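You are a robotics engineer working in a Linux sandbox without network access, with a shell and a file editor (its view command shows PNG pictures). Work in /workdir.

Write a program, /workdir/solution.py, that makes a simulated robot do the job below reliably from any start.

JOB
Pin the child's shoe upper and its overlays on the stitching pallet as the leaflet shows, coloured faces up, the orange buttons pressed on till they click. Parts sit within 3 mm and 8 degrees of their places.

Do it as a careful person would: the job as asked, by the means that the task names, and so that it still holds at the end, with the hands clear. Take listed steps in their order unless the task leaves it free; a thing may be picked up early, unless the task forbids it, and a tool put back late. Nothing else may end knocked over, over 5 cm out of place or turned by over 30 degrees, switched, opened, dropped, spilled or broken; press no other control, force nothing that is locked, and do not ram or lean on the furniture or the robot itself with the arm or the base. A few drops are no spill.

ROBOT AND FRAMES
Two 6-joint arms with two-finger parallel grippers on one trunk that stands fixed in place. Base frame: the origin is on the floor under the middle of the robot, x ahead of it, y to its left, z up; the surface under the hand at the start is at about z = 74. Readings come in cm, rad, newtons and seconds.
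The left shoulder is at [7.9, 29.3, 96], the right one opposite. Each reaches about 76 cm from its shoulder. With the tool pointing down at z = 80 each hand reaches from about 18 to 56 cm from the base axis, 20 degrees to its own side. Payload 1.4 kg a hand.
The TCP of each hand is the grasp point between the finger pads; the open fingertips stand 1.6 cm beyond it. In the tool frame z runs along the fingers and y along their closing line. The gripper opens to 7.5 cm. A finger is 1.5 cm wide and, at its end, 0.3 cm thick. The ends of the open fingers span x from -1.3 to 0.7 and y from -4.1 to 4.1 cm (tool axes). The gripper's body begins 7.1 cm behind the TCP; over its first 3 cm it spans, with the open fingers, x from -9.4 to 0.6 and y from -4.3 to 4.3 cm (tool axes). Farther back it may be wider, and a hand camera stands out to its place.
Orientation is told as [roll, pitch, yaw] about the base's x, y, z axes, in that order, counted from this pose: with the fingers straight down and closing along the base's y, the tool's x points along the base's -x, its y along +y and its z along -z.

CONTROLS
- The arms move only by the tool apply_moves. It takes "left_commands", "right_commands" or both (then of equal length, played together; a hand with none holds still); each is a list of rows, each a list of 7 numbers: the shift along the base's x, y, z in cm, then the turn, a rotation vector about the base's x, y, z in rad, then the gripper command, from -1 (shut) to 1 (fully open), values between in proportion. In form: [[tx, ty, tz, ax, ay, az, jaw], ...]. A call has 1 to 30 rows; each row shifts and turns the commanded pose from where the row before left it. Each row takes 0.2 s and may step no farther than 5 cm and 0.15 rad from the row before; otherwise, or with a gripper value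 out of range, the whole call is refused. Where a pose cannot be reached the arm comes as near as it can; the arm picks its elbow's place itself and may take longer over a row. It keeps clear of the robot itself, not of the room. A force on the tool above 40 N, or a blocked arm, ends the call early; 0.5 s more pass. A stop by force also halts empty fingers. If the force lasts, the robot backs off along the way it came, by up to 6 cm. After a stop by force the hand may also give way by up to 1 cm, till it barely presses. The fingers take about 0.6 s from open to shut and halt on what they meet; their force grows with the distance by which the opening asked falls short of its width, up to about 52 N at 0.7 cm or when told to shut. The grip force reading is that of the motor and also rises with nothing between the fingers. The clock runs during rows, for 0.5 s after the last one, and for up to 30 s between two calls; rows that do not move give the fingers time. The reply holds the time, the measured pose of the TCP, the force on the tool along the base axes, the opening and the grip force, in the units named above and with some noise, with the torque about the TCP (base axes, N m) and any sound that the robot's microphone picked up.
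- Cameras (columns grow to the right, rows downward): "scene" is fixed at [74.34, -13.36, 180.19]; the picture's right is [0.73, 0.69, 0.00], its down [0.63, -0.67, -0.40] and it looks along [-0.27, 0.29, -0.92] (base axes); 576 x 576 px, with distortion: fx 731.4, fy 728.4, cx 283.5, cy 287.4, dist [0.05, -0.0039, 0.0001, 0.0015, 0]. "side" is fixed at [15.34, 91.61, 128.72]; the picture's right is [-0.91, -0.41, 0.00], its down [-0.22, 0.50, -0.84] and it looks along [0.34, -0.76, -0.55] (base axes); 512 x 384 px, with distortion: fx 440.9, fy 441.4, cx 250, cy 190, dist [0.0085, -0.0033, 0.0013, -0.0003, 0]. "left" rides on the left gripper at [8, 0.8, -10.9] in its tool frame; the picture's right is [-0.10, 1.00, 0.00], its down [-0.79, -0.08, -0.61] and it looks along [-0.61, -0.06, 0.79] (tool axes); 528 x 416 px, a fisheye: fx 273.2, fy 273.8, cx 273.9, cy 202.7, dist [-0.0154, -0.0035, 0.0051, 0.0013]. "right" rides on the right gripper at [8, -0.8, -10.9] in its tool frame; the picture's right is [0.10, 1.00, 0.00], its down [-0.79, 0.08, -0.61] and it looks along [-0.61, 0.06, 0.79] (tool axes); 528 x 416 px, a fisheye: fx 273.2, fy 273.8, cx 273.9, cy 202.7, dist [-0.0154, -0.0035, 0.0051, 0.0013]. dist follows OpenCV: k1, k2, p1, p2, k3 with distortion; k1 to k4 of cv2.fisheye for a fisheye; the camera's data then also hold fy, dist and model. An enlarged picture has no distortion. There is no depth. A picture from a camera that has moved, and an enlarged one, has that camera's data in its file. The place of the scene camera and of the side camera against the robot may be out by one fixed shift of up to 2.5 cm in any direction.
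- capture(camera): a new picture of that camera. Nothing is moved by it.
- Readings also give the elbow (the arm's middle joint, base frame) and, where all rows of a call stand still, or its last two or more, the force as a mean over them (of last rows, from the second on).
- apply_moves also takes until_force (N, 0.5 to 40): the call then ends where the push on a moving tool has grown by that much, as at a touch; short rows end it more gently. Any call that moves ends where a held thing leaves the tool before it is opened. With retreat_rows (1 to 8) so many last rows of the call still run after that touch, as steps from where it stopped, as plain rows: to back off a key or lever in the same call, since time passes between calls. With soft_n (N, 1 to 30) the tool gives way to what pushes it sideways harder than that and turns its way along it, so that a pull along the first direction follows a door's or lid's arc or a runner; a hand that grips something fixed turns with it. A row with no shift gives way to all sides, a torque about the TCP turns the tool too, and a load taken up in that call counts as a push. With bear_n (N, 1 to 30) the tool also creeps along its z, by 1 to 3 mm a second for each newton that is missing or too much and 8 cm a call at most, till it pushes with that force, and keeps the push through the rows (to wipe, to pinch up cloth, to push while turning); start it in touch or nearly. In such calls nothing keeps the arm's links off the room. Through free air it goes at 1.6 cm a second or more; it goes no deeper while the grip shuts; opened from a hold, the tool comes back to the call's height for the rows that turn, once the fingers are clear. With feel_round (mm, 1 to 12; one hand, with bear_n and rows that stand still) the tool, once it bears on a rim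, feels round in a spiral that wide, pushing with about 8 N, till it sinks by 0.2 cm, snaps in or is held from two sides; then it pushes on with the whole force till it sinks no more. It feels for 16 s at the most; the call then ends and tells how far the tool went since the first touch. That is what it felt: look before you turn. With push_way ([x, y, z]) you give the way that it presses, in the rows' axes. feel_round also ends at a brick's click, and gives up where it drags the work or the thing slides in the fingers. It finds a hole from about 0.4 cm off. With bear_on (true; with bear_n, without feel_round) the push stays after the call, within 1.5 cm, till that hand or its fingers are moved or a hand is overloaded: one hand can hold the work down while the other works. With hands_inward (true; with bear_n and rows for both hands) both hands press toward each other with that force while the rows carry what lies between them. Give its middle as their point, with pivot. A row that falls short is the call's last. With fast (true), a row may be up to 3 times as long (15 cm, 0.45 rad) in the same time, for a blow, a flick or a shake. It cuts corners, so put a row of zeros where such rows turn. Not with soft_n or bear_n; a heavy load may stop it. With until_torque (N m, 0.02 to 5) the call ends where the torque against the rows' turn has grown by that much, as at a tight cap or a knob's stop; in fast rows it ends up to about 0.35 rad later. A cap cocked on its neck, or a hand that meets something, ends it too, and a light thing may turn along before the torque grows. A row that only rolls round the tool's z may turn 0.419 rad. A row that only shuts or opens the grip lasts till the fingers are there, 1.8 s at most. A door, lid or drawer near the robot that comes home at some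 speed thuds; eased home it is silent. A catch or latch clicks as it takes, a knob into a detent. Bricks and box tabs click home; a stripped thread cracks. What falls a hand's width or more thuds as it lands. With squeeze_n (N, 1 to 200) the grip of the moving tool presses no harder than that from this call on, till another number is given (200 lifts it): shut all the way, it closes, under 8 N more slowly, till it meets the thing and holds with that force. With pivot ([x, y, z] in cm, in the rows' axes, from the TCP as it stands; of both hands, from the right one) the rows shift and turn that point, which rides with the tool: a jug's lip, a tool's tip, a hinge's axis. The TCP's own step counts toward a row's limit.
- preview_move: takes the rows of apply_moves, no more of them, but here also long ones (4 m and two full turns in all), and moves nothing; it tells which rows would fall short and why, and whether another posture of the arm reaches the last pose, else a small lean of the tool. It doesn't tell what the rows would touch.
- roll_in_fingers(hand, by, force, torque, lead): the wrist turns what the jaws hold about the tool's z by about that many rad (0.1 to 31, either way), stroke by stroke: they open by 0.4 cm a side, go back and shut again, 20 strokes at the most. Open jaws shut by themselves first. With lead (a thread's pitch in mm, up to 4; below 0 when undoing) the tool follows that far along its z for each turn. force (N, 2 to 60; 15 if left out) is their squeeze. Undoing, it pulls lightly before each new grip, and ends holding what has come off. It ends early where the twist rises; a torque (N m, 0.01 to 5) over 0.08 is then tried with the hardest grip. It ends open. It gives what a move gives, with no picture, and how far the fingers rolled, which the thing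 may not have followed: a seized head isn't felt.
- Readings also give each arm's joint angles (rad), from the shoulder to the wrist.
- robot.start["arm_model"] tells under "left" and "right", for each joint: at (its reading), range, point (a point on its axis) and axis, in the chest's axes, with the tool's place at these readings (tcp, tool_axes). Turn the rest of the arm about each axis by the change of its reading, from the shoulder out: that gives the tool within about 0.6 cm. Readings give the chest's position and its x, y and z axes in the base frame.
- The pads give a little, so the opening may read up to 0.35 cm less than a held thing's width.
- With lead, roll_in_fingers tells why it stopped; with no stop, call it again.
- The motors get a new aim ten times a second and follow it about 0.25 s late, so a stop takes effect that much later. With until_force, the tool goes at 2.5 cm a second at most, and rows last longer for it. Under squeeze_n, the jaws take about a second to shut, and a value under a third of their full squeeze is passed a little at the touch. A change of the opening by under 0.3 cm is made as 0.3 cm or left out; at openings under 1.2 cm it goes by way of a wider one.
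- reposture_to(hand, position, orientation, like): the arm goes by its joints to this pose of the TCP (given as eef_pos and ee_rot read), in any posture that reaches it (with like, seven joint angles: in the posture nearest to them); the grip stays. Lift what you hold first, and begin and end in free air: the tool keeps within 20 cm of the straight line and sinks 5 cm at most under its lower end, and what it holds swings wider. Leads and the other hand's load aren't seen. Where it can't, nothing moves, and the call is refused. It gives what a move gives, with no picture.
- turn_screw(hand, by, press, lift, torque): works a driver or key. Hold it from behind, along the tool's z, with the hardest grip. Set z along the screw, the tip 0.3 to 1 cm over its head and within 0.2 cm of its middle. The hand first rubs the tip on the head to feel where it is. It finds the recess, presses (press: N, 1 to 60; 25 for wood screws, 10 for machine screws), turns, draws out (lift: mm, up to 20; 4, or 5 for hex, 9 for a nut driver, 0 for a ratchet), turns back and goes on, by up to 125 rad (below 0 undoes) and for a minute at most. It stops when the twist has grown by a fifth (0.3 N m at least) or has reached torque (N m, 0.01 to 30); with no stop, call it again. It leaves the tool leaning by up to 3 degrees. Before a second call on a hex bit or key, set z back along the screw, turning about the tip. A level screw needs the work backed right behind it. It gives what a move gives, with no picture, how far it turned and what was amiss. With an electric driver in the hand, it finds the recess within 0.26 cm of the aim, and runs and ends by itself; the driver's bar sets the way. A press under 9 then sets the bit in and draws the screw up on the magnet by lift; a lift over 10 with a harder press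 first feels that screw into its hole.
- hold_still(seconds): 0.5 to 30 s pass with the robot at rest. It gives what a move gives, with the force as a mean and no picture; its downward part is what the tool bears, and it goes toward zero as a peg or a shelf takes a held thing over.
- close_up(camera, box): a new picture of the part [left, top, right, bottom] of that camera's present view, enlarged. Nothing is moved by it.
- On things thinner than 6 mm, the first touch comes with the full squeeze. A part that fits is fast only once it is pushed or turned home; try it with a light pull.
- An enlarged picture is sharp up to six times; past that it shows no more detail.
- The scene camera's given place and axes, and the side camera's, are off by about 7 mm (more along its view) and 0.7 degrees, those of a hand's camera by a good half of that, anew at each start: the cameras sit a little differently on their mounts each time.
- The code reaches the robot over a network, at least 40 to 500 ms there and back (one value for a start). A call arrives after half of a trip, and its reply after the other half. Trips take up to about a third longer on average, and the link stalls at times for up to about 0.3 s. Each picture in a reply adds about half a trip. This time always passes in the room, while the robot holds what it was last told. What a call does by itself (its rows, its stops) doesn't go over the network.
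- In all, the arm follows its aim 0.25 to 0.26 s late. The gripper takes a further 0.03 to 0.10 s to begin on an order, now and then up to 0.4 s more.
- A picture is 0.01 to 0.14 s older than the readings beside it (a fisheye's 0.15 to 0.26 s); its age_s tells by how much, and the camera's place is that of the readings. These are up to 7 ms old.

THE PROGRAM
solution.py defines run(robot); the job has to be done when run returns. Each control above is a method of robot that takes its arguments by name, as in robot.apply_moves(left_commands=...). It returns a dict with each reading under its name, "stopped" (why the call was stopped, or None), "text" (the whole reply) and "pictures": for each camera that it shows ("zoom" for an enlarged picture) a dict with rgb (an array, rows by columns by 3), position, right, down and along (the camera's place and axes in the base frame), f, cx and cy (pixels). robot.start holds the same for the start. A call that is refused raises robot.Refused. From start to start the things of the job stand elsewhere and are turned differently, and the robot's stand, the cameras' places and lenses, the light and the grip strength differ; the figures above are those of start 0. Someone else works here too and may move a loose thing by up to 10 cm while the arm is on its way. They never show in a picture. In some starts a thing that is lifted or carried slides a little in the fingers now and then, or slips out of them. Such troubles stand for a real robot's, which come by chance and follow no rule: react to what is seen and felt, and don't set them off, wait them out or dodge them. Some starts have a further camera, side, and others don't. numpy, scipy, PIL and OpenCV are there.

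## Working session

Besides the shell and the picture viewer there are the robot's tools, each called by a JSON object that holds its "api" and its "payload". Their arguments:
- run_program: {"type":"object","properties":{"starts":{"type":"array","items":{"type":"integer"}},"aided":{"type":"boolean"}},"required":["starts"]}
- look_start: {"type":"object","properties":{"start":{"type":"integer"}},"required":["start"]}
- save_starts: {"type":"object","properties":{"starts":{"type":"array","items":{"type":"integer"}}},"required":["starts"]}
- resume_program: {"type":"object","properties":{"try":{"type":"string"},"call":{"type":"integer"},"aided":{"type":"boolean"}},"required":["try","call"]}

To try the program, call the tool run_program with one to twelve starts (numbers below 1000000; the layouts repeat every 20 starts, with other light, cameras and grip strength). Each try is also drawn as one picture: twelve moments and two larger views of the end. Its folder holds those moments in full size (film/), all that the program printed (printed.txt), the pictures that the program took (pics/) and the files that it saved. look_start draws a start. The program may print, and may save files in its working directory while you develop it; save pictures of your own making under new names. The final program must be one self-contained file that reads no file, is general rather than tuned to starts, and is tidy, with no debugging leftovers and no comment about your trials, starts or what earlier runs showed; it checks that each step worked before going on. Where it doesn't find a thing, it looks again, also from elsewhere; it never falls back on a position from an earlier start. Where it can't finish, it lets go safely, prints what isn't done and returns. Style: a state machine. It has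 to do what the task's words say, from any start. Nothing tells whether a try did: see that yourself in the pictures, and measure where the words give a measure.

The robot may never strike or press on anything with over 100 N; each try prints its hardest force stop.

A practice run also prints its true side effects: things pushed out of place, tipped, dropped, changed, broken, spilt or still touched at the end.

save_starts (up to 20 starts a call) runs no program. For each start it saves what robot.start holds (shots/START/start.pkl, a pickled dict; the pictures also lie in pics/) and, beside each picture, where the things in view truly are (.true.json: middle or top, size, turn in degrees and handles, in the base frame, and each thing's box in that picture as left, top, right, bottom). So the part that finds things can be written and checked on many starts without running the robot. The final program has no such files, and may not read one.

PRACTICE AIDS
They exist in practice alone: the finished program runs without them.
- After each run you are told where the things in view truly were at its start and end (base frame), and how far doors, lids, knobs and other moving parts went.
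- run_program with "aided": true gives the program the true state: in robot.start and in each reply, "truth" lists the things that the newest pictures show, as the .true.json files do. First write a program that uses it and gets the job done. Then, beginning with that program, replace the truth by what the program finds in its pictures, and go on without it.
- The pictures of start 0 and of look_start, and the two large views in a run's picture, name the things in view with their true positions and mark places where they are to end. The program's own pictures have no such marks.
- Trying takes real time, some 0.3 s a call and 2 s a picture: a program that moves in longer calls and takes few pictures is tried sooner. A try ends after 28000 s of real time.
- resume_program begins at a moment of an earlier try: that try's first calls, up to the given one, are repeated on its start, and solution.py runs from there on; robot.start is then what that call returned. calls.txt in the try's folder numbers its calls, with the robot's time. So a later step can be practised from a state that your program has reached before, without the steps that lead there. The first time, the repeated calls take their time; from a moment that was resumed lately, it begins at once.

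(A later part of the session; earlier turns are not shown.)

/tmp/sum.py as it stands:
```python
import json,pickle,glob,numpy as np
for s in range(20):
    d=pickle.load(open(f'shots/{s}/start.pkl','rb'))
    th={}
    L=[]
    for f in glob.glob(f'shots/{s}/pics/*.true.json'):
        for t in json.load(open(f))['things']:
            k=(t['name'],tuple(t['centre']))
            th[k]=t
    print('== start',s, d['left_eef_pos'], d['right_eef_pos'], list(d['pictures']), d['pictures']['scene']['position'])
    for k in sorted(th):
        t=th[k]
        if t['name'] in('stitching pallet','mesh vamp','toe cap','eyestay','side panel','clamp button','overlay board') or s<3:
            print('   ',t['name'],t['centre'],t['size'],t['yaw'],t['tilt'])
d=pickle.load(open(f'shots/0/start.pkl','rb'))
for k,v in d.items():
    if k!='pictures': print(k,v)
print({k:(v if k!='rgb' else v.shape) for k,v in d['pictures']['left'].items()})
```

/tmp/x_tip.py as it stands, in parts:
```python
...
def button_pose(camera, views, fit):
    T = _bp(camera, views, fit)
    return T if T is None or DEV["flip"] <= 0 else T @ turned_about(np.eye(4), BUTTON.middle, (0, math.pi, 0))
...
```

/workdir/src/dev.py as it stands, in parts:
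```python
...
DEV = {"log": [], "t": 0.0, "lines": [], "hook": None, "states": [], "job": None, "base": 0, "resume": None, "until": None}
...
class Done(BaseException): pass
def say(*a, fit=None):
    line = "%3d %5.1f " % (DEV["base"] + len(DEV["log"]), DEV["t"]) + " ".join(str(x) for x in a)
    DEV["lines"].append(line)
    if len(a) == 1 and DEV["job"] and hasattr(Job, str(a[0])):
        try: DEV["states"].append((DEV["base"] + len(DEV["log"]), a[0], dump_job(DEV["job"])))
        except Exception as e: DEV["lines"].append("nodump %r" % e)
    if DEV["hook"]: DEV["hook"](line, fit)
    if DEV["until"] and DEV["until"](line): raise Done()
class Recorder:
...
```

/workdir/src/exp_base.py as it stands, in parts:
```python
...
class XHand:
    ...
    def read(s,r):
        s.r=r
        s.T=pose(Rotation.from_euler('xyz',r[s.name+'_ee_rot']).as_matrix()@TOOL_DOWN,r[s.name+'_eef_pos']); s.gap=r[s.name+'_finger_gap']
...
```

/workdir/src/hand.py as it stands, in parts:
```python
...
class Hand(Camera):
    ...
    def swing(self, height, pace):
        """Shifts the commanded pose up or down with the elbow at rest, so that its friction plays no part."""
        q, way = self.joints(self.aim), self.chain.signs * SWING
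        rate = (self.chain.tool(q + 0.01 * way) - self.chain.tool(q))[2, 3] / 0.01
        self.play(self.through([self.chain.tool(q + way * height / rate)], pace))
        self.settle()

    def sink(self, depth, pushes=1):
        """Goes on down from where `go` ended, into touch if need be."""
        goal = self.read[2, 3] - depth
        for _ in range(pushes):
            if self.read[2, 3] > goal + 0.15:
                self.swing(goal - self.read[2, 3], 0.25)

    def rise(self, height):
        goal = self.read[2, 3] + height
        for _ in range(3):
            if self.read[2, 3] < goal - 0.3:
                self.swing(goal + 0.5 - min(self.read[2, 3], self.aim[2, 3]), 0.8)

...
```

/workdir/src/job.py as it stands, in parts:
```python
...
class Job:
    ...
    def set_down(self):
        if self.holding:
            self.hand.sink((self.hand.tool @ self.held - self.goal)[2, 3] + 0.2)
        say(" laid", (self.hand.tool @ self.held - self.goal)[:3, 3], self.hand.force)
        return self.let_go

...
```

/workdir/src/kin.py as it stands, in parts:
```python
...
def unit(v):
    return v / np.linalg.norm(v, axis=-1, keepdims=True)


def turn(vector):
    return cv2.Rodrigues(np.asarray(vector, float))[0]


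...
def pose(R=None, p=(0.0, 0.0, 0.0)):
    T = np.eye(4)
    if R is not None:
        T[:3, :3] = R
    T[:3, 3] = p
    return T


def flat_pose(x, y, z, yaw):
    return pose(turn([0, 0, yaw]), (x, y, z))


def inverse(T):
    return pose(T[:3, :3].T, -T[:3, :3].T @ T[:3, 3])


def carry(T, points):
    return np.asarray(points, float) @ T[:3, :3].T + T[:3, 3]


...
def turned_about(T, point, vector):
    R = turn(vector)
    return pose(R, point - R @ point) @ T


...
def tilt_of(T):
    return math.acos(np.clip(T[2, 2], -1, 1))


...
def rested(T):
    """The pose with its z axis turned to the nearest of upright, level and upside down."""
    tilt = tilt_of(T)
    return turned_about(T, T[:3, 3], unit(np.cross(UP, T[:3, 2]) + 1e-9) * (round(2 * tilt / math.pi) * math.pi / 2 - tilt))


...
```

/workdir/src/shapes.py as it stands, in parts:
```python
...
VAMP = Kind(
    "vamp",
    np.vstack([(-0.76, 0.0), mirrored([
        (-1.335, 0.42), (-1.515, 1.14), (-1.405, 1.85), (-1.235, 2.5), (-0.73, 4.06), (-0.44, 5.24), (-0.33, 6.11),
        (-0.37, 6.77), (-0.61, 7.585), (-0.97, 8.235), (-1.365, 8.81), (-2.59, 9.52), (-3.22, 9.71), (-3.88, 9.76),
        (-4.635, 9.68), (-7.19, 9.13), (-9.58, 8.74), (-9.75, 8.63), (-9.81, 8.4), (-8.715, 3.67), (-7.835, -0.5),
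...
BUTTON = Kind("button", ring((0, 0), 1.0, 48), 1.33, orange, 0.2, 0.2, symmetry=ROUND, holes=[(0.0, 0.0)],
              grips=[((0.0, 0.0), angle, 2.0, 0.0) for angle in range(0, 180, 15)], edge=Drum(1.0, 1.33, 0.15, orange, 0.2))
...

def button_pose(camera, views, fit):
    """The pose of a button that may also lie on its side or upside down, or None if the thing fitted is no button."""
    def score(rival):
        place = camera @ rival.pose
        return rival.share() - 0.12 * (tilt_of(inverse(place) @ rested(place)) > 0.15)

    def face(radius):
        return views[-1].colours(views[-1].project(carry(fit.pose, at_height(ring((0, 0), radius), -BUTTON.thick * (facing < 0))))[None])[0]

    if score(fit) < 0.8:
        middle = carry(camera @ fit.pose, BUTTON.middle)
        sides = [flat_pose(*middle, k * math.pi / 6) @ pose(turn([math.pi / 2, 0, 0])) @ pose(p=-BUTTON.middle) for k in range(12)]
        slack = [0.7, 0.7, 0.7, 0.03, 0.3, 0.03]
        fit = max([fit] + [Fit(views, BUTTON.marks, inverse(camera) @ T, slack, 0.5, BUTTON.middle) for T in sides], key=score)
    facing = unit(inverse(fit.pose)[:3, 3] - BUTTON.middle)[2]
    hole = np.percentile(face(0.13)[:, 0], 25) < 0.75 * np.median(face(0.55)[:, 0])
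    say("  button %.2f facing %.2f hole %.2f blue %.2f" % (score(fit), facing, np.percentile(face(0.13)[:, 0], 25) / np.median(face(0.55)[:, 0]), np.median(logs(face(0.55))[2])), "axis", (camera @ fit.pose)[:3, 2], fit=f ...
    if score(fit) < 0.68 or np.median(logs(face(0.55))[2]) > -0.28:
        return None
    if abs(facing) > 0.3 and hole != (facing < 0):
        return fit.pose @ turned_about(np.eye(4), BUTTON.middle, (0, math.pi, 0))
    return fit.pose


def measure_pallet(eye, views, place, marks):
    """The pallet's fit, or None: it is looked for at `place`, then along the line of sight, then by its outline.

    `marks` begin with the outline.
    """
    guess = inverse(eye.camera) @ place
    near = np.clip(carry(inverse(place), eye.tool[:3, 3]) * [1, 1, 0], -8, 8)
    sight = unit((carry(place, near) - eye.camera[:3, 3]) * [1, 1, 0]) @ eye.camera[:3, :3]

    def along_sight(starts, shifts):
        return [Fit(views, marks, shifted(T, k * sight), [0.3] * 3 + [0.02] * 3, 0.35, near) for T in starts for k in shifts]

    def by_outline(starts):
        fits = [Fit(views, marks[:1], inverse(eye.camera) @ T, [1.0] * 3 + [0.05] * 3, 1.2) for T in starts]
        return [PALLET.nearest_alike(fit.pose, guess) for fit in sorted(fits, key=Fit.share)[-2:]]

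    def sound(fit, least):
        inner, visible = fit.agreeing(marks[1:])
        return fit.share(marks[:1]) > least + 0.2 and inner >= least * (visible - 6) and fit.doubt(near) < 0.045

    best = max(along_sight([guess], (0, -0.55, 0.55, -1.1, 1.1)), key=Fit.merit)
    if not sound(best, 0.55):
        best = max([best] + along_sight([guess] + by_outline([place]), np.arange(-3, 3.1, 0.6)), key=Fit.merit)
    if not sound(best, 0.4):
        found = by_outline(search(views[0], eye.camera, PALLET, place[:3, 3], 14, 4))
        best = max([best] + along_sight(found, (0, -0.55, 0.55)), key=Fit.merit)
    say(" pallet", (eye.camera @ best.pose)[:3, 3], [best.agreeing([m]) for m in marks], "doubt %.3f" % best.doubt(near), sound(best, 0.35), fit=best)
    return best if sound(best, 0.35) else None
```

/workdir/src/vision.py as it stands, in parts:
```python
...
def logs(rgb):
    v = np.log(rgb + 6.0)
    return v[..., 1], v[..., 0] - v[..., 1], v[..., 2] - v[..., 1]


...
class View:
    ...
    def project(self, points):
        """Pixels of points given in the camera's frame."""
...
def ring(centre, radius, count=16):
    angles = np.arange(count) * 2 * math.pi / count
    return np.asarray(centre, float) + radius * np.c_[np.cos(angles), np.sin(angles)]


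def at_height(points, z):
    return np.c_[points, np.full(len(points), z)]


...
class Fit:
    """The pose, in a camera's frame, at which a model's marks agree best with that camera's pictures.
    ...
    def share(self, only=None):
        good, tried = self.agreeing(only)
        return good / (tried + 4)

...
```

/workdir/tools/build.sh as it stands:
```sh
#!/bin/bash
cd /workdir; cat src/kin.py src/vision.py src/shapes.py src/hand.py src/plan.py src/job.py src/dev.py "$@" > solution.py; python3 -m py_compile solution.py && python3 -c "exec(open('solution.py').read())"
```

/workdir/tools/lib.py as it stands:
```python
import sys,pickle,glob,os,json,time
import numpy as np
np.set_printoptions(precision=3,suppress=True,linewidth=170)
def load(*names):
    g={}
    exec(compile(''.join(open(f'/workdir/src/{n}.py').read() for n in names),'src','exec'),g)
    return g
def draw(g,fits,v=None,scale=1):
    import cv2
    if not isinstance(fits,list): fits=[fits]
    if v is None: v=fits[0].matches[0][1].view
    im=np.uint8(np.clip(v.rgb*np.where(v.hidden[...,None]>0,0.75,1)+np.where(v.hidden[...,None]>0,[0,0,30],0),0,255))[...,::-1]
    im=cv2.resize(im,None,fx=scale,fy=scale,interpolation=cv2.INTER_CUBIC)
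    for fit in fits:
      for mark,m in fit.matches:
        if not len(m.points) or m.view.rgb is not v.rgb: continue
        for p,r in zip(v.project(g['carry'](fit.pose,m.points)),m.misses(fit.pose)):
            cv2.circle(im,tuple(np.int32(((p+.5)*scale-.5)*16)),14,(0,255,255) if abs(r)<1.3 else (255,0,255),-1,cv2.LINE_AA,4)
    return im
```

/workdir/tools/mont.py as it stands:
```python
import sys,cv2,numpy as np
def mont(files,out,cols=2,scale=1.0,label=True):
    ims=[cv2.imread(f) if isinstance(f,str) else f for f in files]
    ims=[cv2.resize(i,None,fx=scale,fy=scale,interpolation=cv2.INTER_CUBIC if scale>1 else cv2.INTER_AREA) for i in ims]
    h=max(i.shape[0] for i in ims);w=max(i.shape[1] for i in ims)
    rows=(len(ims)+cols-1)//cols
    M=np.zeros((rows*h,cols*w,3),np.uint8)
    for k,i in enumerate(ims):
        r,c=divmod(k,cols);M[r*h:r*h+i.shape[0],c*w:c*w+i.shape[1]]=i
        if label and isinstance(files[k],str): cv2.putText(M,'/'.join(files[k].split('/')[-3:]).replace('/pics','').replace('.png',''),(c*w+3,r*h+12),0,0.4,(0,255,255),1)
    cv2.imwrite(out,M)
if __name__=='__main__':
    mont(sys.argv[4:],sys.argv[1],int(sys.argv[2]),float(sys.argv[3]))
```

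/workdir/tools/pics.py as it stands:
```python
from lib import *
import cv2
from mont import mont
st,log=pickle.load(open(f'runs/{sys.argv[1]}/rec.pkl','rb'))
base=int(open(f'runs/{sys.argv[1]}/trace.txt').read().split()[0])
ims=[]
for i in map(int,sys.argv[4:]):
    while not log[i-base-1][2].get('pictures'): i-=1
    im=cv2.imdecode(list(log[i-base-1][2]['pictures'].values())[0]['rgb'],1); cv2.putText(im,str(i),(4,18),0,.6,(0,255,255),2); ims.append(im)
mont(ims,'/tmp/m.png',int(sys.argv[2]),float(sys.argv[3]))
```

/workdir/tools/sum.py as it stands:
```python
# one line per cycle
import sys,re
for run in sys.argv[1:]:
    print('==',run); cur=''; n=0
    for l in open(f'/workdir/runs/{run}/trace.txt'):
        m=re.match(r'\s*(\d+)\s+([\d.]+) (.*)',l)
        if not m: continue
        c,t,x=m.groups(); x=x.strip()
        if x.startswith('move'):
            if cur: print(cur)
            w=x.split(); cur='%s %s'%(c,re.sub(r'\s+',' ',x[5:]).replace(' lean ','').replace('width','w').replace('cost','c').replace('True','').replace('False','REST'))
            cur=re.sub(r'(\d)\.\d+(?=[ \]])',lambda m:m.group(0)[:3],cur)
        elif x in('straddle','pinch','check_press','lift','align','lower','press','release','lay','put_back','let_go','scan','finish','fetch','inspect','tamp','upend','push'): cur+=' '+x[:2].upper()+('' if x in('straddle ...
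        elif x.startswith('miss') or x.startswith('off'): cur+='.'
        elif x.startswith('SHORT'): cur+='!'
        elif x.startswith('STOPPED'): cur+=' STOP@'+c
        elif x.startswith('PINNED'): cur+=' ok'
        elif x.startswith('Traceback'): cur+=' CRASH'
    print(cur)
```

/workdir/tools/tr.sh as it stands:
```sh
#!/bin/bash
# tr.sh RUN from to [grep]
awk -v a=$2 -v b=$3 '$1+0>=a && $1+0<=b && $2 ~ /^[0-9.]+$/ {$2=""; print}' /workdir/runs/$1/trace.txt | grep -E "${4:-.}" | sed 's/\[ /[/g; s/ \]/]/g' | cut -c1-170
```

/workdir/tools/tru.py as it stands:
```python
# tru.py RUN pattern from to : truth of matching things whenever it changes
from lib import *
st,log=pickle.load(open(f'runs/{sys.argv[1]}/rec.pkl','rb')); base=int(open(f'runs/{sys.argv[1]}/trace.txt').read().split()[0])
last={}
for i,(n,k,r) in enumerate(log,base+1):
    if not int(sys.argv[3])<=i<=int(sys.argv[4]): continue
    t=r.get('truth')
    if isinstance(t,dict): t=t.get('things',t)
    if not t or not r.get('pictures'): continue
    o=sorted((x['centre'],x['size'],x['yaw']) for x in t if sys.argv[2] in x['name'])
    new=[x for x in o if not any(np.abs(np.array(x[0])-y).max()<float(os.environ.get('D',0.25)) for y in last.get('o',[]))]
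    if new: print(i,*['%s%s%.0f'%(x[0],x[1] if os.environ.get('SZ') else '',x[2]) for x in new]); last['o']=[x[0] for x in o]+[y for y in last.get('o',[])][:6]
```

```bash
cd /workdir; python3 tools/sum.py 014_start120 014_start121 014_start123 | cut -c1-220; tools/tr.sh 014_start120 0 300 "spot|button|move|laid|STOP" | head -70
```

```text
== 014_start120
25 button right40 w 2.0 c 11.5 [31.4 5.6] -> [ 32.1 -13.1 ] REST ST. PI LI LAY LET
64 button right40 w 2.0 c 4.0 [ 32.5 -12.0] -> [30.7 -5.8] REST ST LET
82 button right40 w 2.0 c 4.0 [ 32.6 -12.1] -> [30.7 -5.8] REST ST LET
100 button right40 w 2.0 c 4.1 [ 32.9 -12.8] -> [31.2 -6.3] REST ST LET
119 button right40 w 2.0 c 4.0 [ 32.6 -12.1] -> [30.7 -5.8] REST ST LET
137 button right40 w 2.0 c 4.0 [ 32.5 -12.0] -> [30.7 -5.8] REST ST LET
155 button right40 w 2.0 c 4.0 [ 32.6 -12.1] -> [30.7 -5.8] REST ST LET
173 button right40 w 2.0 c 4.0 [ 32.6 -12.1] -> [30.7 -5.8] REST ST LET
191 button right40 w 2.0 c 4.0 [ 32.6 -12.1] -> [30.7 -5.8] REST ST LET
210 button right40 w 2.0 c 4.0 [ 32.6 -12.1] -> [30.7 -5.8] REST ST LET
229 button right40 w 2.0 c 4.0 [ 32.6 -12.1] -> [30.7 -5.8] REST ST LET
247 button right40 w 2.0 c 4.0 [ 32.6 -12.1] -> [31.6 -6.2] REST ST LET
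267 button right40 w 2.0 c 4.0 [ 32.5 -12.0] -> [30.7 -5.8] REST ST LET
286 button right40 w 2.0 c 4.0 [ 32.5 -12.1 ] -> [30.7 -5.8] REST ST LET FIN
== 014_start121
24 button left40 w 2.0 c 11.3 [36.8 -4.5] -> [35.5 15.5] REST
38 button left40 w 2.0 c 11.3 [ 34.9 -14.3] -> [35.5 15.0] REST ST. PI LI LAY LET
77 button left40 w 2.0 c 3.4 [35.4 15.4] -> [39.4 22.7] REST ST.. PI LI LAY LET
116 button left40 w 2.0 c 11.3 [37.2 1.6] -> [35.5 16.0] REST ST. PI LI LAY LET
151 button left10 w 2.0 c 1.7 [35.2 27.5] -> [45.5 5.9]  ST. PI LI AL... LO.. PRE RE ok
213 button left40 w 2.0 c 11.6 [39. 21.6] -> [36.1 11.6 ] REST ST. PI LI LAY LET
247 button left-28 w 2.0 c 3.6 [36.3 11.0] -> [38.0 23.2] REST ST.. PI LI LAY LET
287 button left28 w 2.0 c 3.9 [37.3 22.7 ] -> [57.2 13.8]  ST.. PI LI AL PUT LAY LET
356 button left28 w 2.0 c 3.6 [35.0 -7.3] -> [57.2 13.8]  ST. PI LI AL PUT LAY LET
422 button left28 w 2.0 c 3.6 [51.5 20.5] -> [57.2 13.8]  ST.. PI LI AL PUT LAY LET
492 button left28 w 2.0 c 3.7 [35.8 -4.0] -> [57.2 13.8]  ST.. PI LI AL PUT LAY LET
564 button left28 w 2.0 c 3.7 [52.3 20.3] -> [57.2 13.8]  ST.. PI LI AL PUT LAY LET
633 button left28 w 2.0 c 3.9 [36.1 -4.1] -> [57.2 13.8]  ST.. PI LI AL PUT LAY LET
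702 button left28 w 2.0 c 3.9 [52.3 20.4] -> [57.2 13.8]  ST. PI LI AL PUT LAY LET
766 button left28 w 2.0 c 4.1 [36.1 -3.8] -> [57.2 13.8]  ST.. PI LI AL PUT LAY LET
833 button left28 w 2.0 c 4.1 [52.3 20.3] -> [57.2 13.8]  ST.. PI LI AL PUT LAY LET! STOP@897
904 button left28 w 2.0 c 4.1 [36.0 -3.9 ] -> [57.2 13.8]  ST.. PI LI AL PUT LAY LET
974 button left28 w 2.0 c 4.1 [52.4 20.6] -> [57.2 13.8]  ST.. PI LI AL PUT LAY LET
1047 button left20 w 2.0 c 4.2 [36.0 -3.8] -> [57.2 13.8]  ST.. PI LI AL PUT LAY LET FIN
== 014_start123
25 button left40 w 2.0 c 11.4 [60.4 31.6] -> [38.3 29.9 ] REST ST. PI LI LAY LET
59 button left40 w 2.0 c 11.7 [38.2 31.4 ] -> [38.5 21.6] REST
63 button left40 w 2.0 c 3.8 [37.8 30.9] -> [38.5 17.7] REST ST.. PI LI LAY LET
101 button left40 w 2.0 c 11.5 [36.8 7.5] -> [38.3 29.9 ] REST ST. PI LI LAY LET
137 button left10 w 2.0 c 1.8 [39.0 31.1] -> [47.3 15.7] 
142 button left-28 w 2.0 c 4.0 [38.4 31.6] -> [38.5 23.2] REST ST. PI LI LAY LET
180 button left10 w 2.0 c 1.7 [38.6 23.8] -> [47.3 15.7]  ST. PI LI AL... LO.. PRE RE ok
257 button left20 w 2.0 c 3.2 [43.4 42.8] -> [58.9 23.8]  ST. PI LI AL PUT LAY LET
318 button left20 w 2.0 c 3.2 [38.5 5.1] -> [58.9 23.8]  ST.. PI LI AL. PUT LAY LET
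390 button left20 w 2.0 c 3.0 [37.1 -1.0] -> [58.9 23.8]  ST.. PI LI AL PUT LAY LET
456 button left20 w 2.0 c 3.4 [38.9 5.4] -> [58.9 23.8]  ST.. PI LI AL PUT LAY LET
530 button left20 w 2.0 c 3.4 [46.5 32.3] -> [58.9 23.8]  ST.. PI LI AL. PUT LAY LET
605 button left20 w 2.0 c 3.3 [38.2 5.7] -> [58.9 23.8]  ST. PI LI AL PUT LAY LET
671 button left28 w 2.0 c 3.4 [37.2 0.7] -> [58.9 23.8]  ST.. PI LI AL PUT LAY LET
740 button left28 w 2.0 c 3.4 [37.1 -7.4] -> [58.9 23.8]  ST. PI LI AL PUT LAY LET
808 button left28 w 2.0 c 3.4 [37.1 -1.9] -> [58.9 23.8]  ST.. PI LI AL PUT LAY LET
875 button left28 w 2.0 c 3.5 [37.1 -7.5] -> [58.9 23.8]  ST.. PI LI AL PUT LAY LET
949 button left20 w 2.0 c 3.7 [37.2 -0.2] -> [58.9 23.8]  ST... PI LI AL PUT LAY LET
1023 button left28 w 2.0 c 3.6 [38.3 5.6] -> [58.9 23.8]  ST.. PI LI AL PUT LAY LET
1094 button left28 w 2.0 c 3.6 [37.5 -4.0] -> [58.9 23.8]  ST.. PI LI AL PUT LAY LET
1162 button left20 w 2.0 c 3.8 [36.9 -9.4] -> [58.9 23.8]  ST... PI LI AL PUT LAY LET FIN
7  button 0.97 facing 0.96 hole 1.00 blue -0.79 axis [-0.04 0.02 1.]
7  spot button [33.09 -0.5 71.94] -77 tilt 177 0.97
8  button 0.90 facing 0.97 hole 1.00 blue -0.76 axis [-0.04 0.02 1.]
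8  spot button [31.94 5.18 71.77] -70 tilt 178 0.90
9  button 0.84 facing 0.96 hole 1.00 blue -0.54 axis [-0.05 -0.01 1.]
9  spot button [35.43 48.19 72.28] -3 tilt 177 0.84
25  move button right lean 40 width 2.0 cost 11.5 [31.45 5.65] -> [32.16 -13.1] False
31  button 0.98 facing 0.60 hole 0.99 blue -0.41 axis [-0.01 0.01 1.]
31  spot button [31.32 5.48 73.96] -57 tilt 179 0.98
36  part [31.26 5.34 73.95] tilt [0.1 3.8] moved [-0.06 -0.14 -0.01] [(157, 168)]
44  part [31.03 4.78 76.43] tilt [0.1 2.8] moved [-0. -0.39 0.18] [(82, 85)]
48  part [32.19 -13.27 77.89] tilt [13.6 -51.4] moved [0.01 0. 0.03] [(67, 86)]
54  laid [0.15 -0.01 1.25] [-0.8, -1.4, 6.6]
62  button 0.98 facing 0.96 hole 1.00 blue -0.78 axis [-0.04 0.02 1.]
62  spot button [33.09 -0.5 71.91] -77 tilt 177 0.98
63  button 0.95 facing 0.43 hole 1.00 blue -0.76 axis [-0.29 0.96 0.03]
63  spot button [33.11 -12.96 72.4] 17 tilt 92 0.80
64  button 0.84 facing 0.96 hole 1.00 blue -0.53 axis [-0.05 -0.01 1.]
64  spot button [35.43 48.19 72.24] -2 tilt 177 0.84
64  move button right lean 40 width 2.0 cost 4.0 [32.59 -12.09] -> [30.78 -5.88] False
68  button 0.92 facing -0.80 hole 0.26 blue -0.77 axis [-0.3 0.95 0.05]
68  spot button [31.87 -11.71 75.44] 17 tilt 93 0.69
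73  part [31.87 -11.88 75.34] tilt [17.4 -54.5] moved [0. -0.17 -0.1] [(53, 168)]
80  button 0.98 facing 0.96 hole 1.00 blue -0.78 axis [-0.04 0.02 1.]
80  spot button [33.09 -0.5 71.92] -78 tilt 177 0.98
81  button 0.95 facing 0.43 hole 0.99 blue -0.76 axis [-0.29 0.96 0.03]
81  spot button [33.11 -12.96 72.44] 17 tilt 92 0.81
82  button 0.84 facing 0.96 hole 1.00 blue -0.54 axis [-0.05 -0. 1.]
82  spot button [35.43 48.19 72.25] -4 tilt 177 0.84
82  move button right lean 40 width 2.0 cost 4.0 [32.6 -12.1] -> [30.78 -5.88] False
86  button 0.91 facing -0.80 hole 0.23 blue -0.78 axis [-0.3 0.95 0.06]
86  spot button [31.87 -11.72 75.4] 17 tilt 94 0.69
91  part [31.72 -11.57 75.26] tilt [17.8 -54.4] moved [-0.15 0.14 -0.15] [(41, 168)]
98  button 0.97 facing 0.96 hole 0.99 blue -0.78 axis [0. 0.01 1.]
98  spot button [33.03 -0.6 73.24] 162 tilt 179 0.97
99  button 0.95 facing -0.49 hole 0.99 blue -0.78 axis [0.29 -0.95 -0.12]
99  spot button [32.93 -12.86 74.54] 17 tilt 97 0.81
100  button 0.84 facing 0.95 hole 1.00 blue -0.53 axis [-0.01 -0. 1.]
100  spot button [35.4 48.31 73.87] 37 tilt 179 0.84
100  move button right lean 40 width 2.0 cost 4.1 [32.92 -12.84] -> [31.28 -6.38] False
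104  button 0.85 facing -0.83 hole 0.27 blue -0.78 axis [-0.3 0.95 0.04]
104  spot button [31.87 -11.72 75.54] 17 tilt 92 0.68
109  part [31.9 -11.99 75.39] tilt [17.4 -54.5] moved [0.04 -0.27 -0.15] [(51, 168)]
117  button 0.97 facing 0.96 hole 1.00 blue -0.79 axis [-0.04 0.02 1.]
117  spot button [33.08 -0.49 71.95] -78 tilt 177 0.97
118  button 0.96 facing -0.49 hole 0.99 blue -0.78 axis [0.3 -0.95 -0.1]
118  spot button [33.03 -12.86 72.88] 18 tilt 96 0.81
119  button 0.85 facing 0.96 hole 1.00 blue -0.54 axis [-0.05 -0. 1.]
119  spot button [35.43 48.19 72.25] -5 tilt 177 0.85
119  move button right lean 40 width 2.0 cost 4.0 [32.63 -12.18] -> [30.78 -5.88] False
123  button 0.90 facing -0.81 hole 0.23 blue -0.77 axis [-0.3 0.95 0.05]
123  spot button [31.87 -11.71 75.47] 17 tilt 93 0.69
128  part [31.85 -11.86 75.36] tilt [17.6 -54.5] moved [-0.02 -0.15 -0.11] [(48, 168)]
135  button 0.97 facing 0.96 hole 0.99 blue -0.78 axis [-0.04 0.02 1.]
135  spot button [33.08 -0.49 71.93] -78 tilt 177 0.97
136  button 0.95 facing 0.43 hole 0.99 blue -0.76 axis [-0.29 0.96 0.03]
136  spot button [33.11 -12.96 72.4] 17 tilt 92 0.80
137  button 0.84 facing 0.96 hole 1.00 blue -0.54 axis [-0.05 -0.01 1.]
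137  spot button [35.43 48.19 72.27] -2 tilt 177 0.84
137  move button right lean 40 width 2.0 cost 4.0 [32.59 -12.09] -> [30.78 -5.88] False
141  button 0.92 facing -0.80 hole 0.24 blue -0.78 axis [-0.3 0.95 0.06]
141  spot button [31.88 -11.71 75.43] 17 tilt 93 0.69
146  part [31.88 -11.89 75.39] tilt [17.3 -54.5] moved [0. -0.18 -0.04] [(52, 168)]
153  button 0.97 facing 0.96 hole 1.00 blue -0.78 axis [-0.04 0.02 1.]
153  spot button [33.09 -0.5 71.92] -78 tilt 177 0.97
154  button 0.95 facing 0.43 hole 0.99 blue -0.75 axis [-0.29 0.96 0.03]
154  spot button [33.11 -12.96 72.44] 17 tilt 92 0.80
155  button 0.84 facing 0.96 hole 1.00 blue -0.54 axis [-0.05 -0.01 1.]
155  spot button [35.43 48.19 72.26] -2 tilt 177 0.84
155  move button right lean 40 width 2.0 cost 4.0 [32.6 -12.1] -> [30.78 -5.88] False
```

```bash
cd /workdir
tools/tr.sh 014_start121 876 904 | head -40; sed -n 886,900p runs/014_start121/calls.txt | cut -c1-250; tools/tr.sh 014_start121 305 335 "pallet" | head -4;  tools/tr.sh 014_start121 0 290 "laid|  button" | head -50
```

```text
876  part [58.55 15.79 80.15] tilt [-0. -0.] moved [0.01 -0.01 -0.01] [(97, 102)]
877  pallet [54.09 7.06 74.71] [(90, 102), (12, 20), (3, 105)] doubt 0.015 False
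881  part [55.01 13.77 80.66] tilt [0.4 0.1] moved [0. -0. -0.] [(96, 102)]
883  pallet [54.06 6.97 75.12] [(97, 108), (28, 42), (3, 99)] doubt 0.013 False
883  put_back
886  lay
890  part [35.96 -4.34 78.59] tilt [-0.6 0.7] moved [-0.03 0.02 0.03] [(89, 102)]
891  pallet [59.76 4.56 75.46] [(77, 128), (0, 32), (14, 137)] doubt 0.058 False
894  set_down
896  laid [0.37 -0.26 0.84] [-2.0, 1.7, 5.0]
896  let_go
897  SHORT []
897  STOPPED stopped in row 1 (left hand): the force on the tool passed its limit at 40 N (the readings are from after the stop); the commanded pose is now the measured o
897  survey
902  scene pallet [52.77 6.11 73.98] 0.98
903  button 0.98 facing 0.92 hole 1.00 blue -0.80 axis [-0. 0.01 1.]
903  spot button [36.15 -4.08 74.88] 15 tilt 1 0.98
904  rivals [0.47 0.49 0.56 0.56 0.6 0.56 0.55]
904  button 0.98 facing 0.11 hole 0.98 blue -0.34 axis [0.71 0.7 0.07]
904  spot button [36.94 16.94 74.15] 135 tilt 86 0.60
904  plan
904  move button left lean 28 width 2.0 cost 4.1 [36.09 -3.9] -> [57.27 13.88] True
904  reach
886 2331.8 s hold_still
887 2337.1 s apply_moves
888 2338.6 s hold_still
889 2339.1 s capture
890 2340.0 s close_up
891 2340.9 s close_up
892 2358.9 s apply_moves
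893 2360.4 s hold_still
894 2362.0 s hold_still
895 2364.1 s apply_moves
896 2365.7 s hold_still
897 2367.1 s apply_moves
898 2374.2 s apply_moves
899 2375.8 s apply_moves
900 2377.3 s hold_still
316  pallet [54.65 7.17 74.95] [(58, 97), (2, 28), (8, 108)] doubt 0.042 False
322  pallet [54.42 7.1 75.] [(64, 89), (5, 34), (9, 111)] doubt 0.020 False
327  pallet [54.04 7.06 74.82] [(82, 87), (19, 32), (2, 116)] doubt 0.018 False
333  pallet [55.45 6.87 74.96] [(70, 99), (1, 32), (9, 104)] doubt 0.030 False
7  button 0.97 facing 0.92 hole 1.00 blue -0.81 axis [-0.01 0.01 1.]
8  button 0.98 facing 0.94 hole 1.00 blue -0.79 axis [-0.01 0.01 1.]
9  button 0.92 facing 0.99 hole 1.00 blue -0.63 axis [0. 0. 1.]
32  button 0.98 facing 0.89 hole 1.00 blue -0.83 axis [-0. 0.01 1.]
33  button 0.98 facing 0.94 hole 1.00 blue -0.79 axis [-0.01 0.01 1.]
34  button 0.91 facing 0.99 hole 0.99 blue -0.63 axis [0. 0. 1.]
43  button 0.98 facing 0.53 hole 0.99 blue -0.71 axis [-0.01 0. 1.]
66  laid [-0.2 -0.05 0.35] [-2.1, -0.2, 5.1]
75  button 0.98 facing 0.94 hole 1.00 blue -0.77 axis [-0.01 0.01 1.]
76  button 0.91 facing 0.99 hole 1.00 blue -0.62 axis [0. 0. 1.]
77  button 0.98 facing 0.12 hole 1.00 blue -0.34 axis [0.71 0.7 0.07]
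81  button 0.93 facing -0.81 hole 0.16 blue -0.71 axis [0.7 0.71 0.01]
106  laid [0.05 -0.33 1.28] [-3.7, 0.2, 10.3]
114  button 0.98 facing 0.94 hole 1.00 blue -0.78 axis [-0.01 0.01 1.]
115  button 0.96 facing 0.98 hole 0.31 blue -0.67 axis [-0.01 0. 1.]
116  button 0.90 facing 0.99 hole 0.99 blue -0.61 axis [0. 0. 1.]
120  button 0.97 facing 0.52 hole 0.98 blue -0.65 axis [-0.02 -0.02 1.]
141  laid [-0.17 0.06 0.42] [-2.4, -0.1, 4.4]
149  button 0.96 facing 0.98 hole 0.32 blue -0.67 axis [-0.01 0. 1.]
150  button 0.92 facing 0.99 hole 1.00 blue -0.62 axis [0. 0. 1.]
151  button 0.98 facing 0.09 hole 1.00 blue -0.31 axis [0.74 0.67 0.06]
155  button 0.91 facing 0.84 hole 0.98 blue -0.68 axis [0.03 -0.02 1.]
212  button 0.95 facing 0.98 hole 0.32 blue -0.67 axis [-0.01 0. 1.]
213  button 0.98 facing 0.10 hole 0.99 blue -0.31 axis [0.74 0.67 0.06]
217  button 0.88 facing 0.53 hole 0.29 blue -0.65 axis [0.08 0.02 1.]
237  laid [-0.04 0.06 -0.11] [-0.7, 1.3, -0.2]
246  button 0.98 facing 0.27 hole 1.00 blue -0.51 axis [0.28 0.96 0.07]
247  button 0.98 facing 0.10 hole 0.99 blue -0.33 axis [0.74 0.67 0.06]
251  button 0.89 facing -0.11 hole 0.99 blue -0.72 axis [0.27 0.96 0.]
276  laid [0.19 0.07 0.03] [-1.2, -0.9, 3.3]
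286  button 0.95 facing 0.98 hole 1.00 blue -0.68 axis [0. 0.01 1.]
287  button 0.98 facing 0.11 hole 0.99 blue -0.33 axis [0.71 0.7 0.07]
```

```bash
cd /workdir && tools/tr.sh 014_start120 36 60 | head -20; D=0.1 python3 tools/tru.py 014_start120 button 30 64; tools/tr.sh 014_start121 86 110 | head -20;  D=0.1 python3 tools/tru.py 014_start121 button 86 116; D=0.1 python3 tools/tru.py 014_start121 button 886 904; python3 - <<'E'
import pickle
for run,a,b in(('014_start120',49,57),('014_start121',102,108),('014_start121',892,900)):
    st,log=pickle.load(open(f'/workdir/runs/{run}/rec.pkl','rb')); s='right' if '120' in run else 'left'
    for i in range(a,b): n,k,r=log[i-1]; print(i,n,r[s+'_eef_pos'],r[s+'_ee_rot'],r[s+'_force'],r[s+'_finger_gap'],r.get('heard'))
E
python3 tools/pics.py 014_start121 3 0.9 889 98 902
```

```text
36  part [31.26 5.34 73.95] tilt [0.1 3.8] moved [-0.06 -0.14 -0.01] [(157, 168)]
36  off [-0.05 0.1 2.18] [0. -0.01 -0.01]
38  at grip [-0.05 0.1 0.04] [-0.2, -1.7, 1.2]
38  pinch
39  gap 1.89 width 2.0
39  overhang -1.06
39  lift
44  part [31.03 4.78 76.43] tilt [0.1 2.8] moved [-0. -0.39 0.18] [(82, 85)]
44  lay
48  rivals [0.74 0.74 0.68 0.67 0.68 0.64 0.65]
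48  part [32.19 -13.27 77.89] tilt [13.6 -51.4] moved [0.01 0. 0.03] [(67, 86)]
48  pallet [44.76 21.29 75.43] [(11, 16), (2, 4), (57, 60)] doubt 0.247 False
50  set_down
54  laid [0.15 -0.01 1.25] [-0.8, -1.4, 6.6]
54  let_go
57  survey
30 [32.4, 6.6, 74.6]-66 [33.6, 0.9, 74.6]-170 [36.3, 49.6, 74.6]86
43 [32.1, 6.4, 77.0]-66
47 [33.1, -11.1, 76.9]-28
60 [33.2, -10.7, 75.0]6
86  part [35.14 14.56 75.71] tilt [-40.6 -40.5] moved [-0.07 -0.33 -0.05] [(157, 168)]
86  off [0.08 0.48 2.16] [-0.01 -0.01 0.01]
90  part [35.16 14.59 75.75] tilt [-40.5 -40.5] moved [0.03 0.03 0.03] [(153, 168)]
90  off [0.01 -0.01 2.2] [0. 0. -0.]
92  at grip [0.15 -0.1 -0.04] [0.2, 0.6, 0.5]
92  pinch
93  gap 1.89 width 2.0
93  overhang -0.79
93  lift
98  rivals [0.61 0.61 0.81 0.79 0.8 0.82 0.81]
98  part [35.51 15.11 78.03] tilt [-35.7 -40.9] moved [0.58 0.26 -0.13] [(95, 112)]
98  lay
102  part [39.49 23.46 80.4] tilt [-5.5 22.] moved [0.08 0.62 1.74] [(74, 83)]
102  pallet [53.32 5.64 74.55] [(46, 46), (2, 4), (41, 41)] doubt 0.107 False
104  set_down
106  laid [0.05 -0.33 1.28] [-3.7, 0.2, 10.3]
106  let_go
109  survey
86 [35.9, 27.5, 74.6]147 [36.7, 16.0, 75.0]-34 [38.1, 1.6, 74.6]103
97 [36.4, 16.1, 77.4]-38
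101 [39.6, 23.0, 78.3]141
112 [39.7, 21.7, 74.6]132
889 [36.5, -4.1, 77.0]-76 [37.1, 16.6, 75.0]-55 [46.4, 6.0, 76.3]13
901 [37.0, -4.0, 74.6]-75
49 apply_moves [33.53, -11.07, 76.59] [0.058, 0.574, 1.894] [0.5, -0.3, 2.2] 1.89 None
50 hold_still [33.53, -11.07, 76.59] [0.058, 0.574, 1.894] [-0.1, -0.2, 1.5] 1.89 None
51 apply_moves [33.62, -11.13, 76.51] [0.061, 0.597, 1.904] [-1.4, -0.6, 6.9] 1.89 None
52 hold_still [33.62, -11.13, 76.48] [0.06, 0.604, 1.908] [-2.1, -1.0, 8.2] 1.89 None
53 hold_still [33.63, -11.16, 76.5] [0.06, 0.604, 1.908] [-0.8, -0.3, 6.3] 1.89 None
54 hold_still [33.63, -11.16, 76.5] [0.06, 0.604, 1.908] [-0.8, -1.4, 6.6] 1.89 None
55 apply_moves [33.6, -11.07, 76.15] [0.054, 0.59, 1.901] [-1.1, -1.1, 7.2] 2.89 None
56 apply_moves [33.3, -11.2, 79.63] [0.073, 0.587, 1.906] [0.4, 0.6, -1.4] 2.89 NoneTraceback (most recent call last):
  File "<stdin>", line 4, in <module>
KeyError: 'left_eef_pos'
```

View /tmp/m.png

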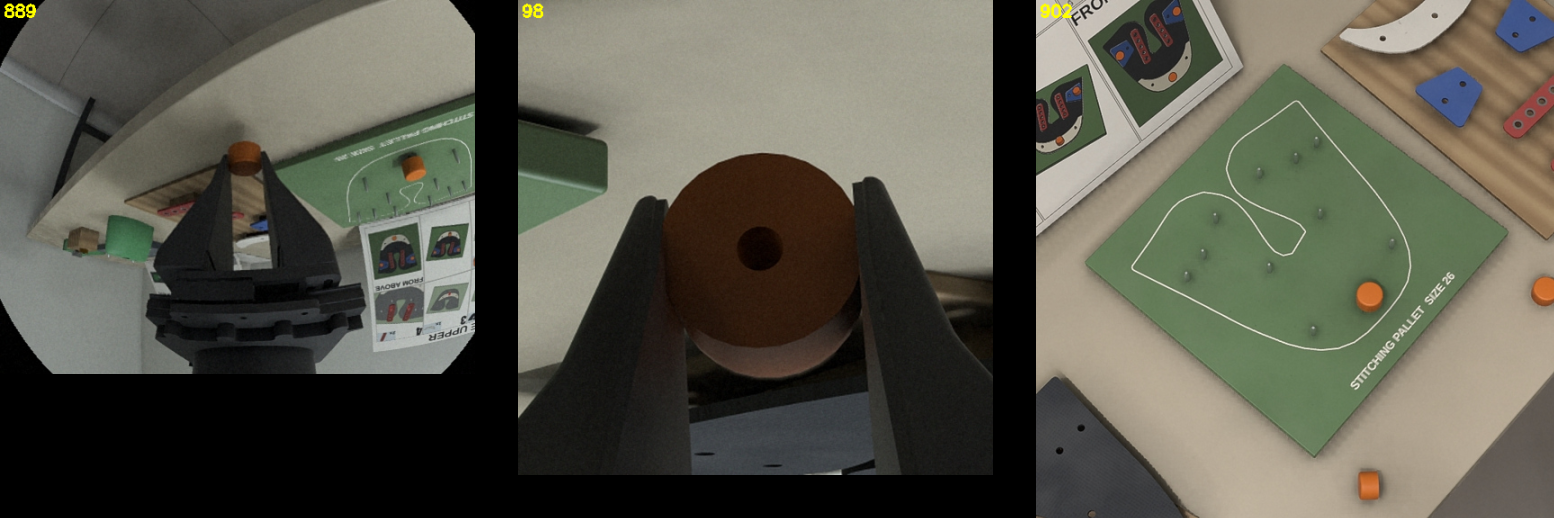

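```bash
cd /workdir && python3 - <<'E'
import pickle
st,log=pickle.load(open(f'/workdir/runs/014_start121/rec.pkl','rb')); s='left'
for i in range(886,900):
    n,k,r=log[i-1]
    if s+'_eef_pos' in r: print(i,n,r['t'],r[s+'_eef_pos'],r[s+'_ee_rot'],r[s+'_force'],r[s+'_finger_gap'],r[s+'_finger_force'],r.get('heard'),r['left_joint angles'],r['right_eef_pos'],r['right_force'])
print(log[896][1]); print(log[896][2]['text'][:600])
E
tools/tr.sh 014_start121 480 490 laid;  grep laid runs/014_start121/trace.txt | cut -c1-80
```

```text
886 hold_still 2331.8 [54.75, 13.11, 83.2] [-0.03, -0.508, -1.071] [1.5, -0.4, -0.9] 1.93 17.2 None [0.269, 0.859, 0.0, 1.21, 0.728, 1.192, -0.744] [10.18, -56.78, 97.22] [0.3, -1.0, 1.0]
887 apply_moves 2337.1 [35.93, -5.29, 79.26] [-0.039, -0.517, -0.557] [-1.3, -0.3, 0.7] 1.93 17.9 None [0.885, 0.644, 0.0, 1.791, 0.202, 1.695, 0.286] [10.18, -56.78, 97.22] [-0.2, -1.1, -0.5]
888 hold_still 2338.6 [35.93, -5.28, 79.26] [-0.037, -0.517, -0.557] [-0.6, -0.5, 0.7] 1.93 17.9 None [0.885, 0.644, 0.0, 1.791, 0.202, 1.695, 0.286] [10.18, -56.78, 97.22] [0.1, -1.0, -0.2]
892 apply_moves 2358.9 [36.15, -4.94, 77.02] [-0.028, -0.497, -0.558] [-4.3, 2.6, 2.7] 1.93 17.3 None [0.876, 0.703, 0.0, 1.789, 0.166, 1.693, 0.281] [10.18, -56.78, 97.22] [-0.5, 0.0, 0.3]
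893 hold_still 2360.4 [36.14, -4.92, 76.97] [-0.028, -0.497, -0.558] [0.0, 0.3, 0.4] 1.93 17.7 None [0.878, 0.703, 0.0, 1.789, 0.166, 1.695, 0.281] [10.18, -56.78, 97.22] [0.2, -0.1, 0.3]
894 hold_still 2362.0 [36.14, -4.92, 76.97] [-0.028, -0.497, -0.558] [-0.7, 0.4, 0.5] 1.93 17.5 None [0.878, 0.703, 0.0, 1.789, 0.166, 1.695, 0.281] [10.18, -56.78, 97.22] [0.0, 0.1, -0.3]
895 apply_moves 2364.1 [36.33, -5.2, 76.84] [-0.031, -0.509, -0.557] [-1.5, 0.9, 5.5] 1.93 17.9 None [0.878, 0.71, 0.0, 1.789, 0.145, 1.695, 0.281] [10.18, -56.78, 97.22] [0.1, 0.8, 0.4]
896 hold_still 2365.7 [36.34, -5.21, 76.84] [-0.032, -0.511, -0.557] [-2.0, 1.7, 5.0] 1.93 17.6 None [0.878, 0.71, 0.0, 1.789, 0.145, 1.695, 0.281] [10.18, -56.78, 97.22] [-0.5, 0.0, -0.7]
897 apply_moves 2367.1 [36.29, -5.38, 76.78] [-0.031, -0.515, -0.558] [0.5, 0.4, 0.0] 2.93 0.0 None [0.881, 0.712, 0.0, 1.789, 0.14, 1.698, 0.283] [10.18, -56.78, 97.22] [-0.1, 0.5, 0.0]
898 apply_moves 2374.2 [9.67, 55.64, 97.38] [-0.014, 0.03, 0.808] [0.4, 3.6, 2.9] 2.93 0.1 None [-1.339, 0.12, 0.0, 1.728, 1.326, 1.574, -0.532] [10.17, -56.78, 97.22] [-0.6, 0.2, 1.1]
899 apply_moves 2375.8 [9.6, 55.71, 97.12] [-0.014, 0.03, 0.812] [1.3, 0.5, 2.2] 2.93 0.1 None [-1.344, 0.124, 0.0, 1.735, 1.316, 1.573, -0.532] [10.18, -56.78, 97.22] [0.2, 0.0, 0.3]
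{'left_commands': [[0.0, 0.0, 0.0, 0.0, 0.0, 0.0, -0.2186666666666668]]}
t: 2367.1
left_eef_pos: [36.29, -5.38, 76.78]
left_ee_rot: [-0.031, -0.515, -0.558]
left_force: [0.5, 0.4, 0.0]
left_mean force: [-2.83, 2.96, 6.78]
left_torque: [-0.01, 0.01, -0.02]
left_finger_gap: 2.93
left_finger_force: 0.0
left_joint angles: [0.881, 0.712, 0.0, 1.789, 0.14, 1.698, 0.283]
left_elbow: [18.19, 15.1, 116.0]
right_eef_pos: [10.18, -56.78, 97.22]
right_ee_rot: [-0.006, 0.023, -0.867]
right_force: [-0.1, 0.5, 0.0]
right_mean force: [0.27, -0.18, -0.07]
right_torque: [-0.02, 0.02, 0.0]
right_finger_gap: 7.5
right_finger_force: 0.0
right_joint angles: [-1.333, 0.157, 0.0, 1.689, 1
482  laid [0.18 -0.34 0.85] [-1.6, 2.3, 5.0]
 66 151.0  laid [-0.2  -0.05  0.35] [-2.1, -0.2, 5.1]
106 235.1  laid [ 0.05 -0.33  1.28] [-3.7, 0.2, 10.3]
141 304.6  laid [-0.17  0.06  0.42] [-2.4, -0.1, 4.4]
237 499.7  laid [-0.04  0.06 -0.11] [-0.7, 1.3, -0.2]
276 592.9  laid [0.19 0.07 0.03] [-1.2, -0.9, 3.3]
345 786.6  laid [ 0.32 -0.37  0.97] [-1.6, 2.9, 5.5]
411 970.6  laid [0.09 0.05 0.48] [-3.1, 0.7, 4.7]
482 1186.0  laid [ 0.18 -0.34  0.85] [-1.6, 2.3, 5.0]
554 1389.3  laid [ 0.01 -0.11  0.46] [-4.1, 1.0, 4.0]
624 1595.8  laid [ 0.37 -0.46  0.85] [-1.6, 0.9, 5.1]
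693 1783.1  laid [0.04 0.04 0.46] [-2.1, -0.3, 4.8]
755 1967.8  laid [ 0.34 -0.21  0.83] [-1.7, 2.4, 5.1]
824 2159.2  laid [-0.03 -0.09  0.5 ] [-1.6, 0.0, 5.2]
896 2365.7  laid [ 0.37 -0.26  0.84] [-2.0, 1.7, 5.0]
965 2563.4  laid [0.12 0.07 0.44] [-3.2, -0.1, 4.0]
1037 2775.5  laid [ 0.31 -0.19  0.82] [-1.5, 2.0, 6.1]
1105 2976.7  laid [0.02 0.06 0.26] [-2.3, 0.7, 4.9]
```

```bash
cd /workdir && cat > tools/ed.py <<'E'
def sub(f,a,b,n=1):
    s=open(f).read(); assert s.count(a)>=1,(f,a); assert n!=1 or s.count(a)==1,(f,a,s.count(a)); open(f,'w').write(s.replace(a,b))
K,V,S,H,P,J,D=['/workdir/src/%s.py'%n for n in 'kin vision shapes hand plan job dev'.split()]
E
PYTHONPATH=$PYTHONPATH:tools python3 - <<'E'
from ed import *
sub(H,'''    def rise(self, height):''','''    def feel_down(self, depth):
        """Goes down in short steps till the tool stops following, by about `depth` at the most."""
        floor, before = self.read[2, 3] - depth, math.inf
        while floor + 0.1 < self.read[2, 3] < before - 0.2:
            before = self.read[2, 3]
            self.swing(-0.45, 0.25)

    def rise(self, height):''')
sub(J,"self.hand.sink((self.hand.tool @ self.held - self.goal)[2, 3] + 0.2)","self.hand.feel_down((self.hand.tool @ self.held - self.goal)[2, 3] + (0.1 if self.kind is VAMP else 1.3))")
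s=open(S).read(); a=s.index('def button_pose'); b=s.index('def measure_pallet')
s=s[:a]+'''def button_pose(camera, views, fit):
    """The pose of a button that may also lie on its side or upside down, or None if the thing fitted is no button."""
    def score(rival):
        place = camera @ rival.pose
        return rival.share() - 0.12 * (tilt_of(inverse(place) @ rested(place)) > 0.15)

    def colours(radius, z):
        return views[-1].colours(views[-1].project(carry(fit.pose, at_height(ring((0, 0), radius), z)))[None])

    if score(fit) < 0.8:
        middle = carry(camera @ fit.pose, BUTTON.middle)
        sides = [flat_pose(*middle, k * math.pi / 6) @ pose(turn([math.pi / 2, 0, 0])) @ pose(p=-BUTTON.middle) for k in range(12)]
        slack = [0.7, 0.7, 0.7, 0.03, 0.3, 0.03]
        fit = max([fit] + [Fit(views, BUTTON.marks, inverse(camera) @ T, slack, 0.5, BUTTON.middle) for T in sides], key=score)
    say("  button %.2f blue %.2f" % (score(fit), np.median(logs(colours(0.5, BUTTON.middle[2]))[2])), "axis", (camera @ fit.pose)[:3, 2], fit=fit)
    if score(fit) < 0.68 or np.median(logs(colours(0.5, BUTTON.middle[2]))[2]) > -0.28:
        return None
    facing = unit(inverse(fit.pose)[:3, 3] - BUTTON.middle)[2]
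    centre, around = (colours(radius, -BUTTON.thick * (facing < 0))[..., 0] for radius in (0.13, 0.55))
    hole = np.percentile(centre, 25) < 0.7 * np.median(around)
    if abs(facing) > 0.3 and hole != (facing < 0):
        return fit.pose @ turned_about(np.eye(4), BUTTON.middle, (0, math.pi, 0))
    return fit.pose


'''+s[b:]
open(S,'w').write(s)
sub(D,'''    if DEV["until"] and''','''    if len(DEV["log"]) > DEV.get("most", 1300) and "Traceback" not in line: print("dev: call cap"); raise Done()
    if DEV["until"] and''')
E
tools/build.sh; rm -rf src_bak6; cp -r src src_bak6
```

```text
(no output)
```

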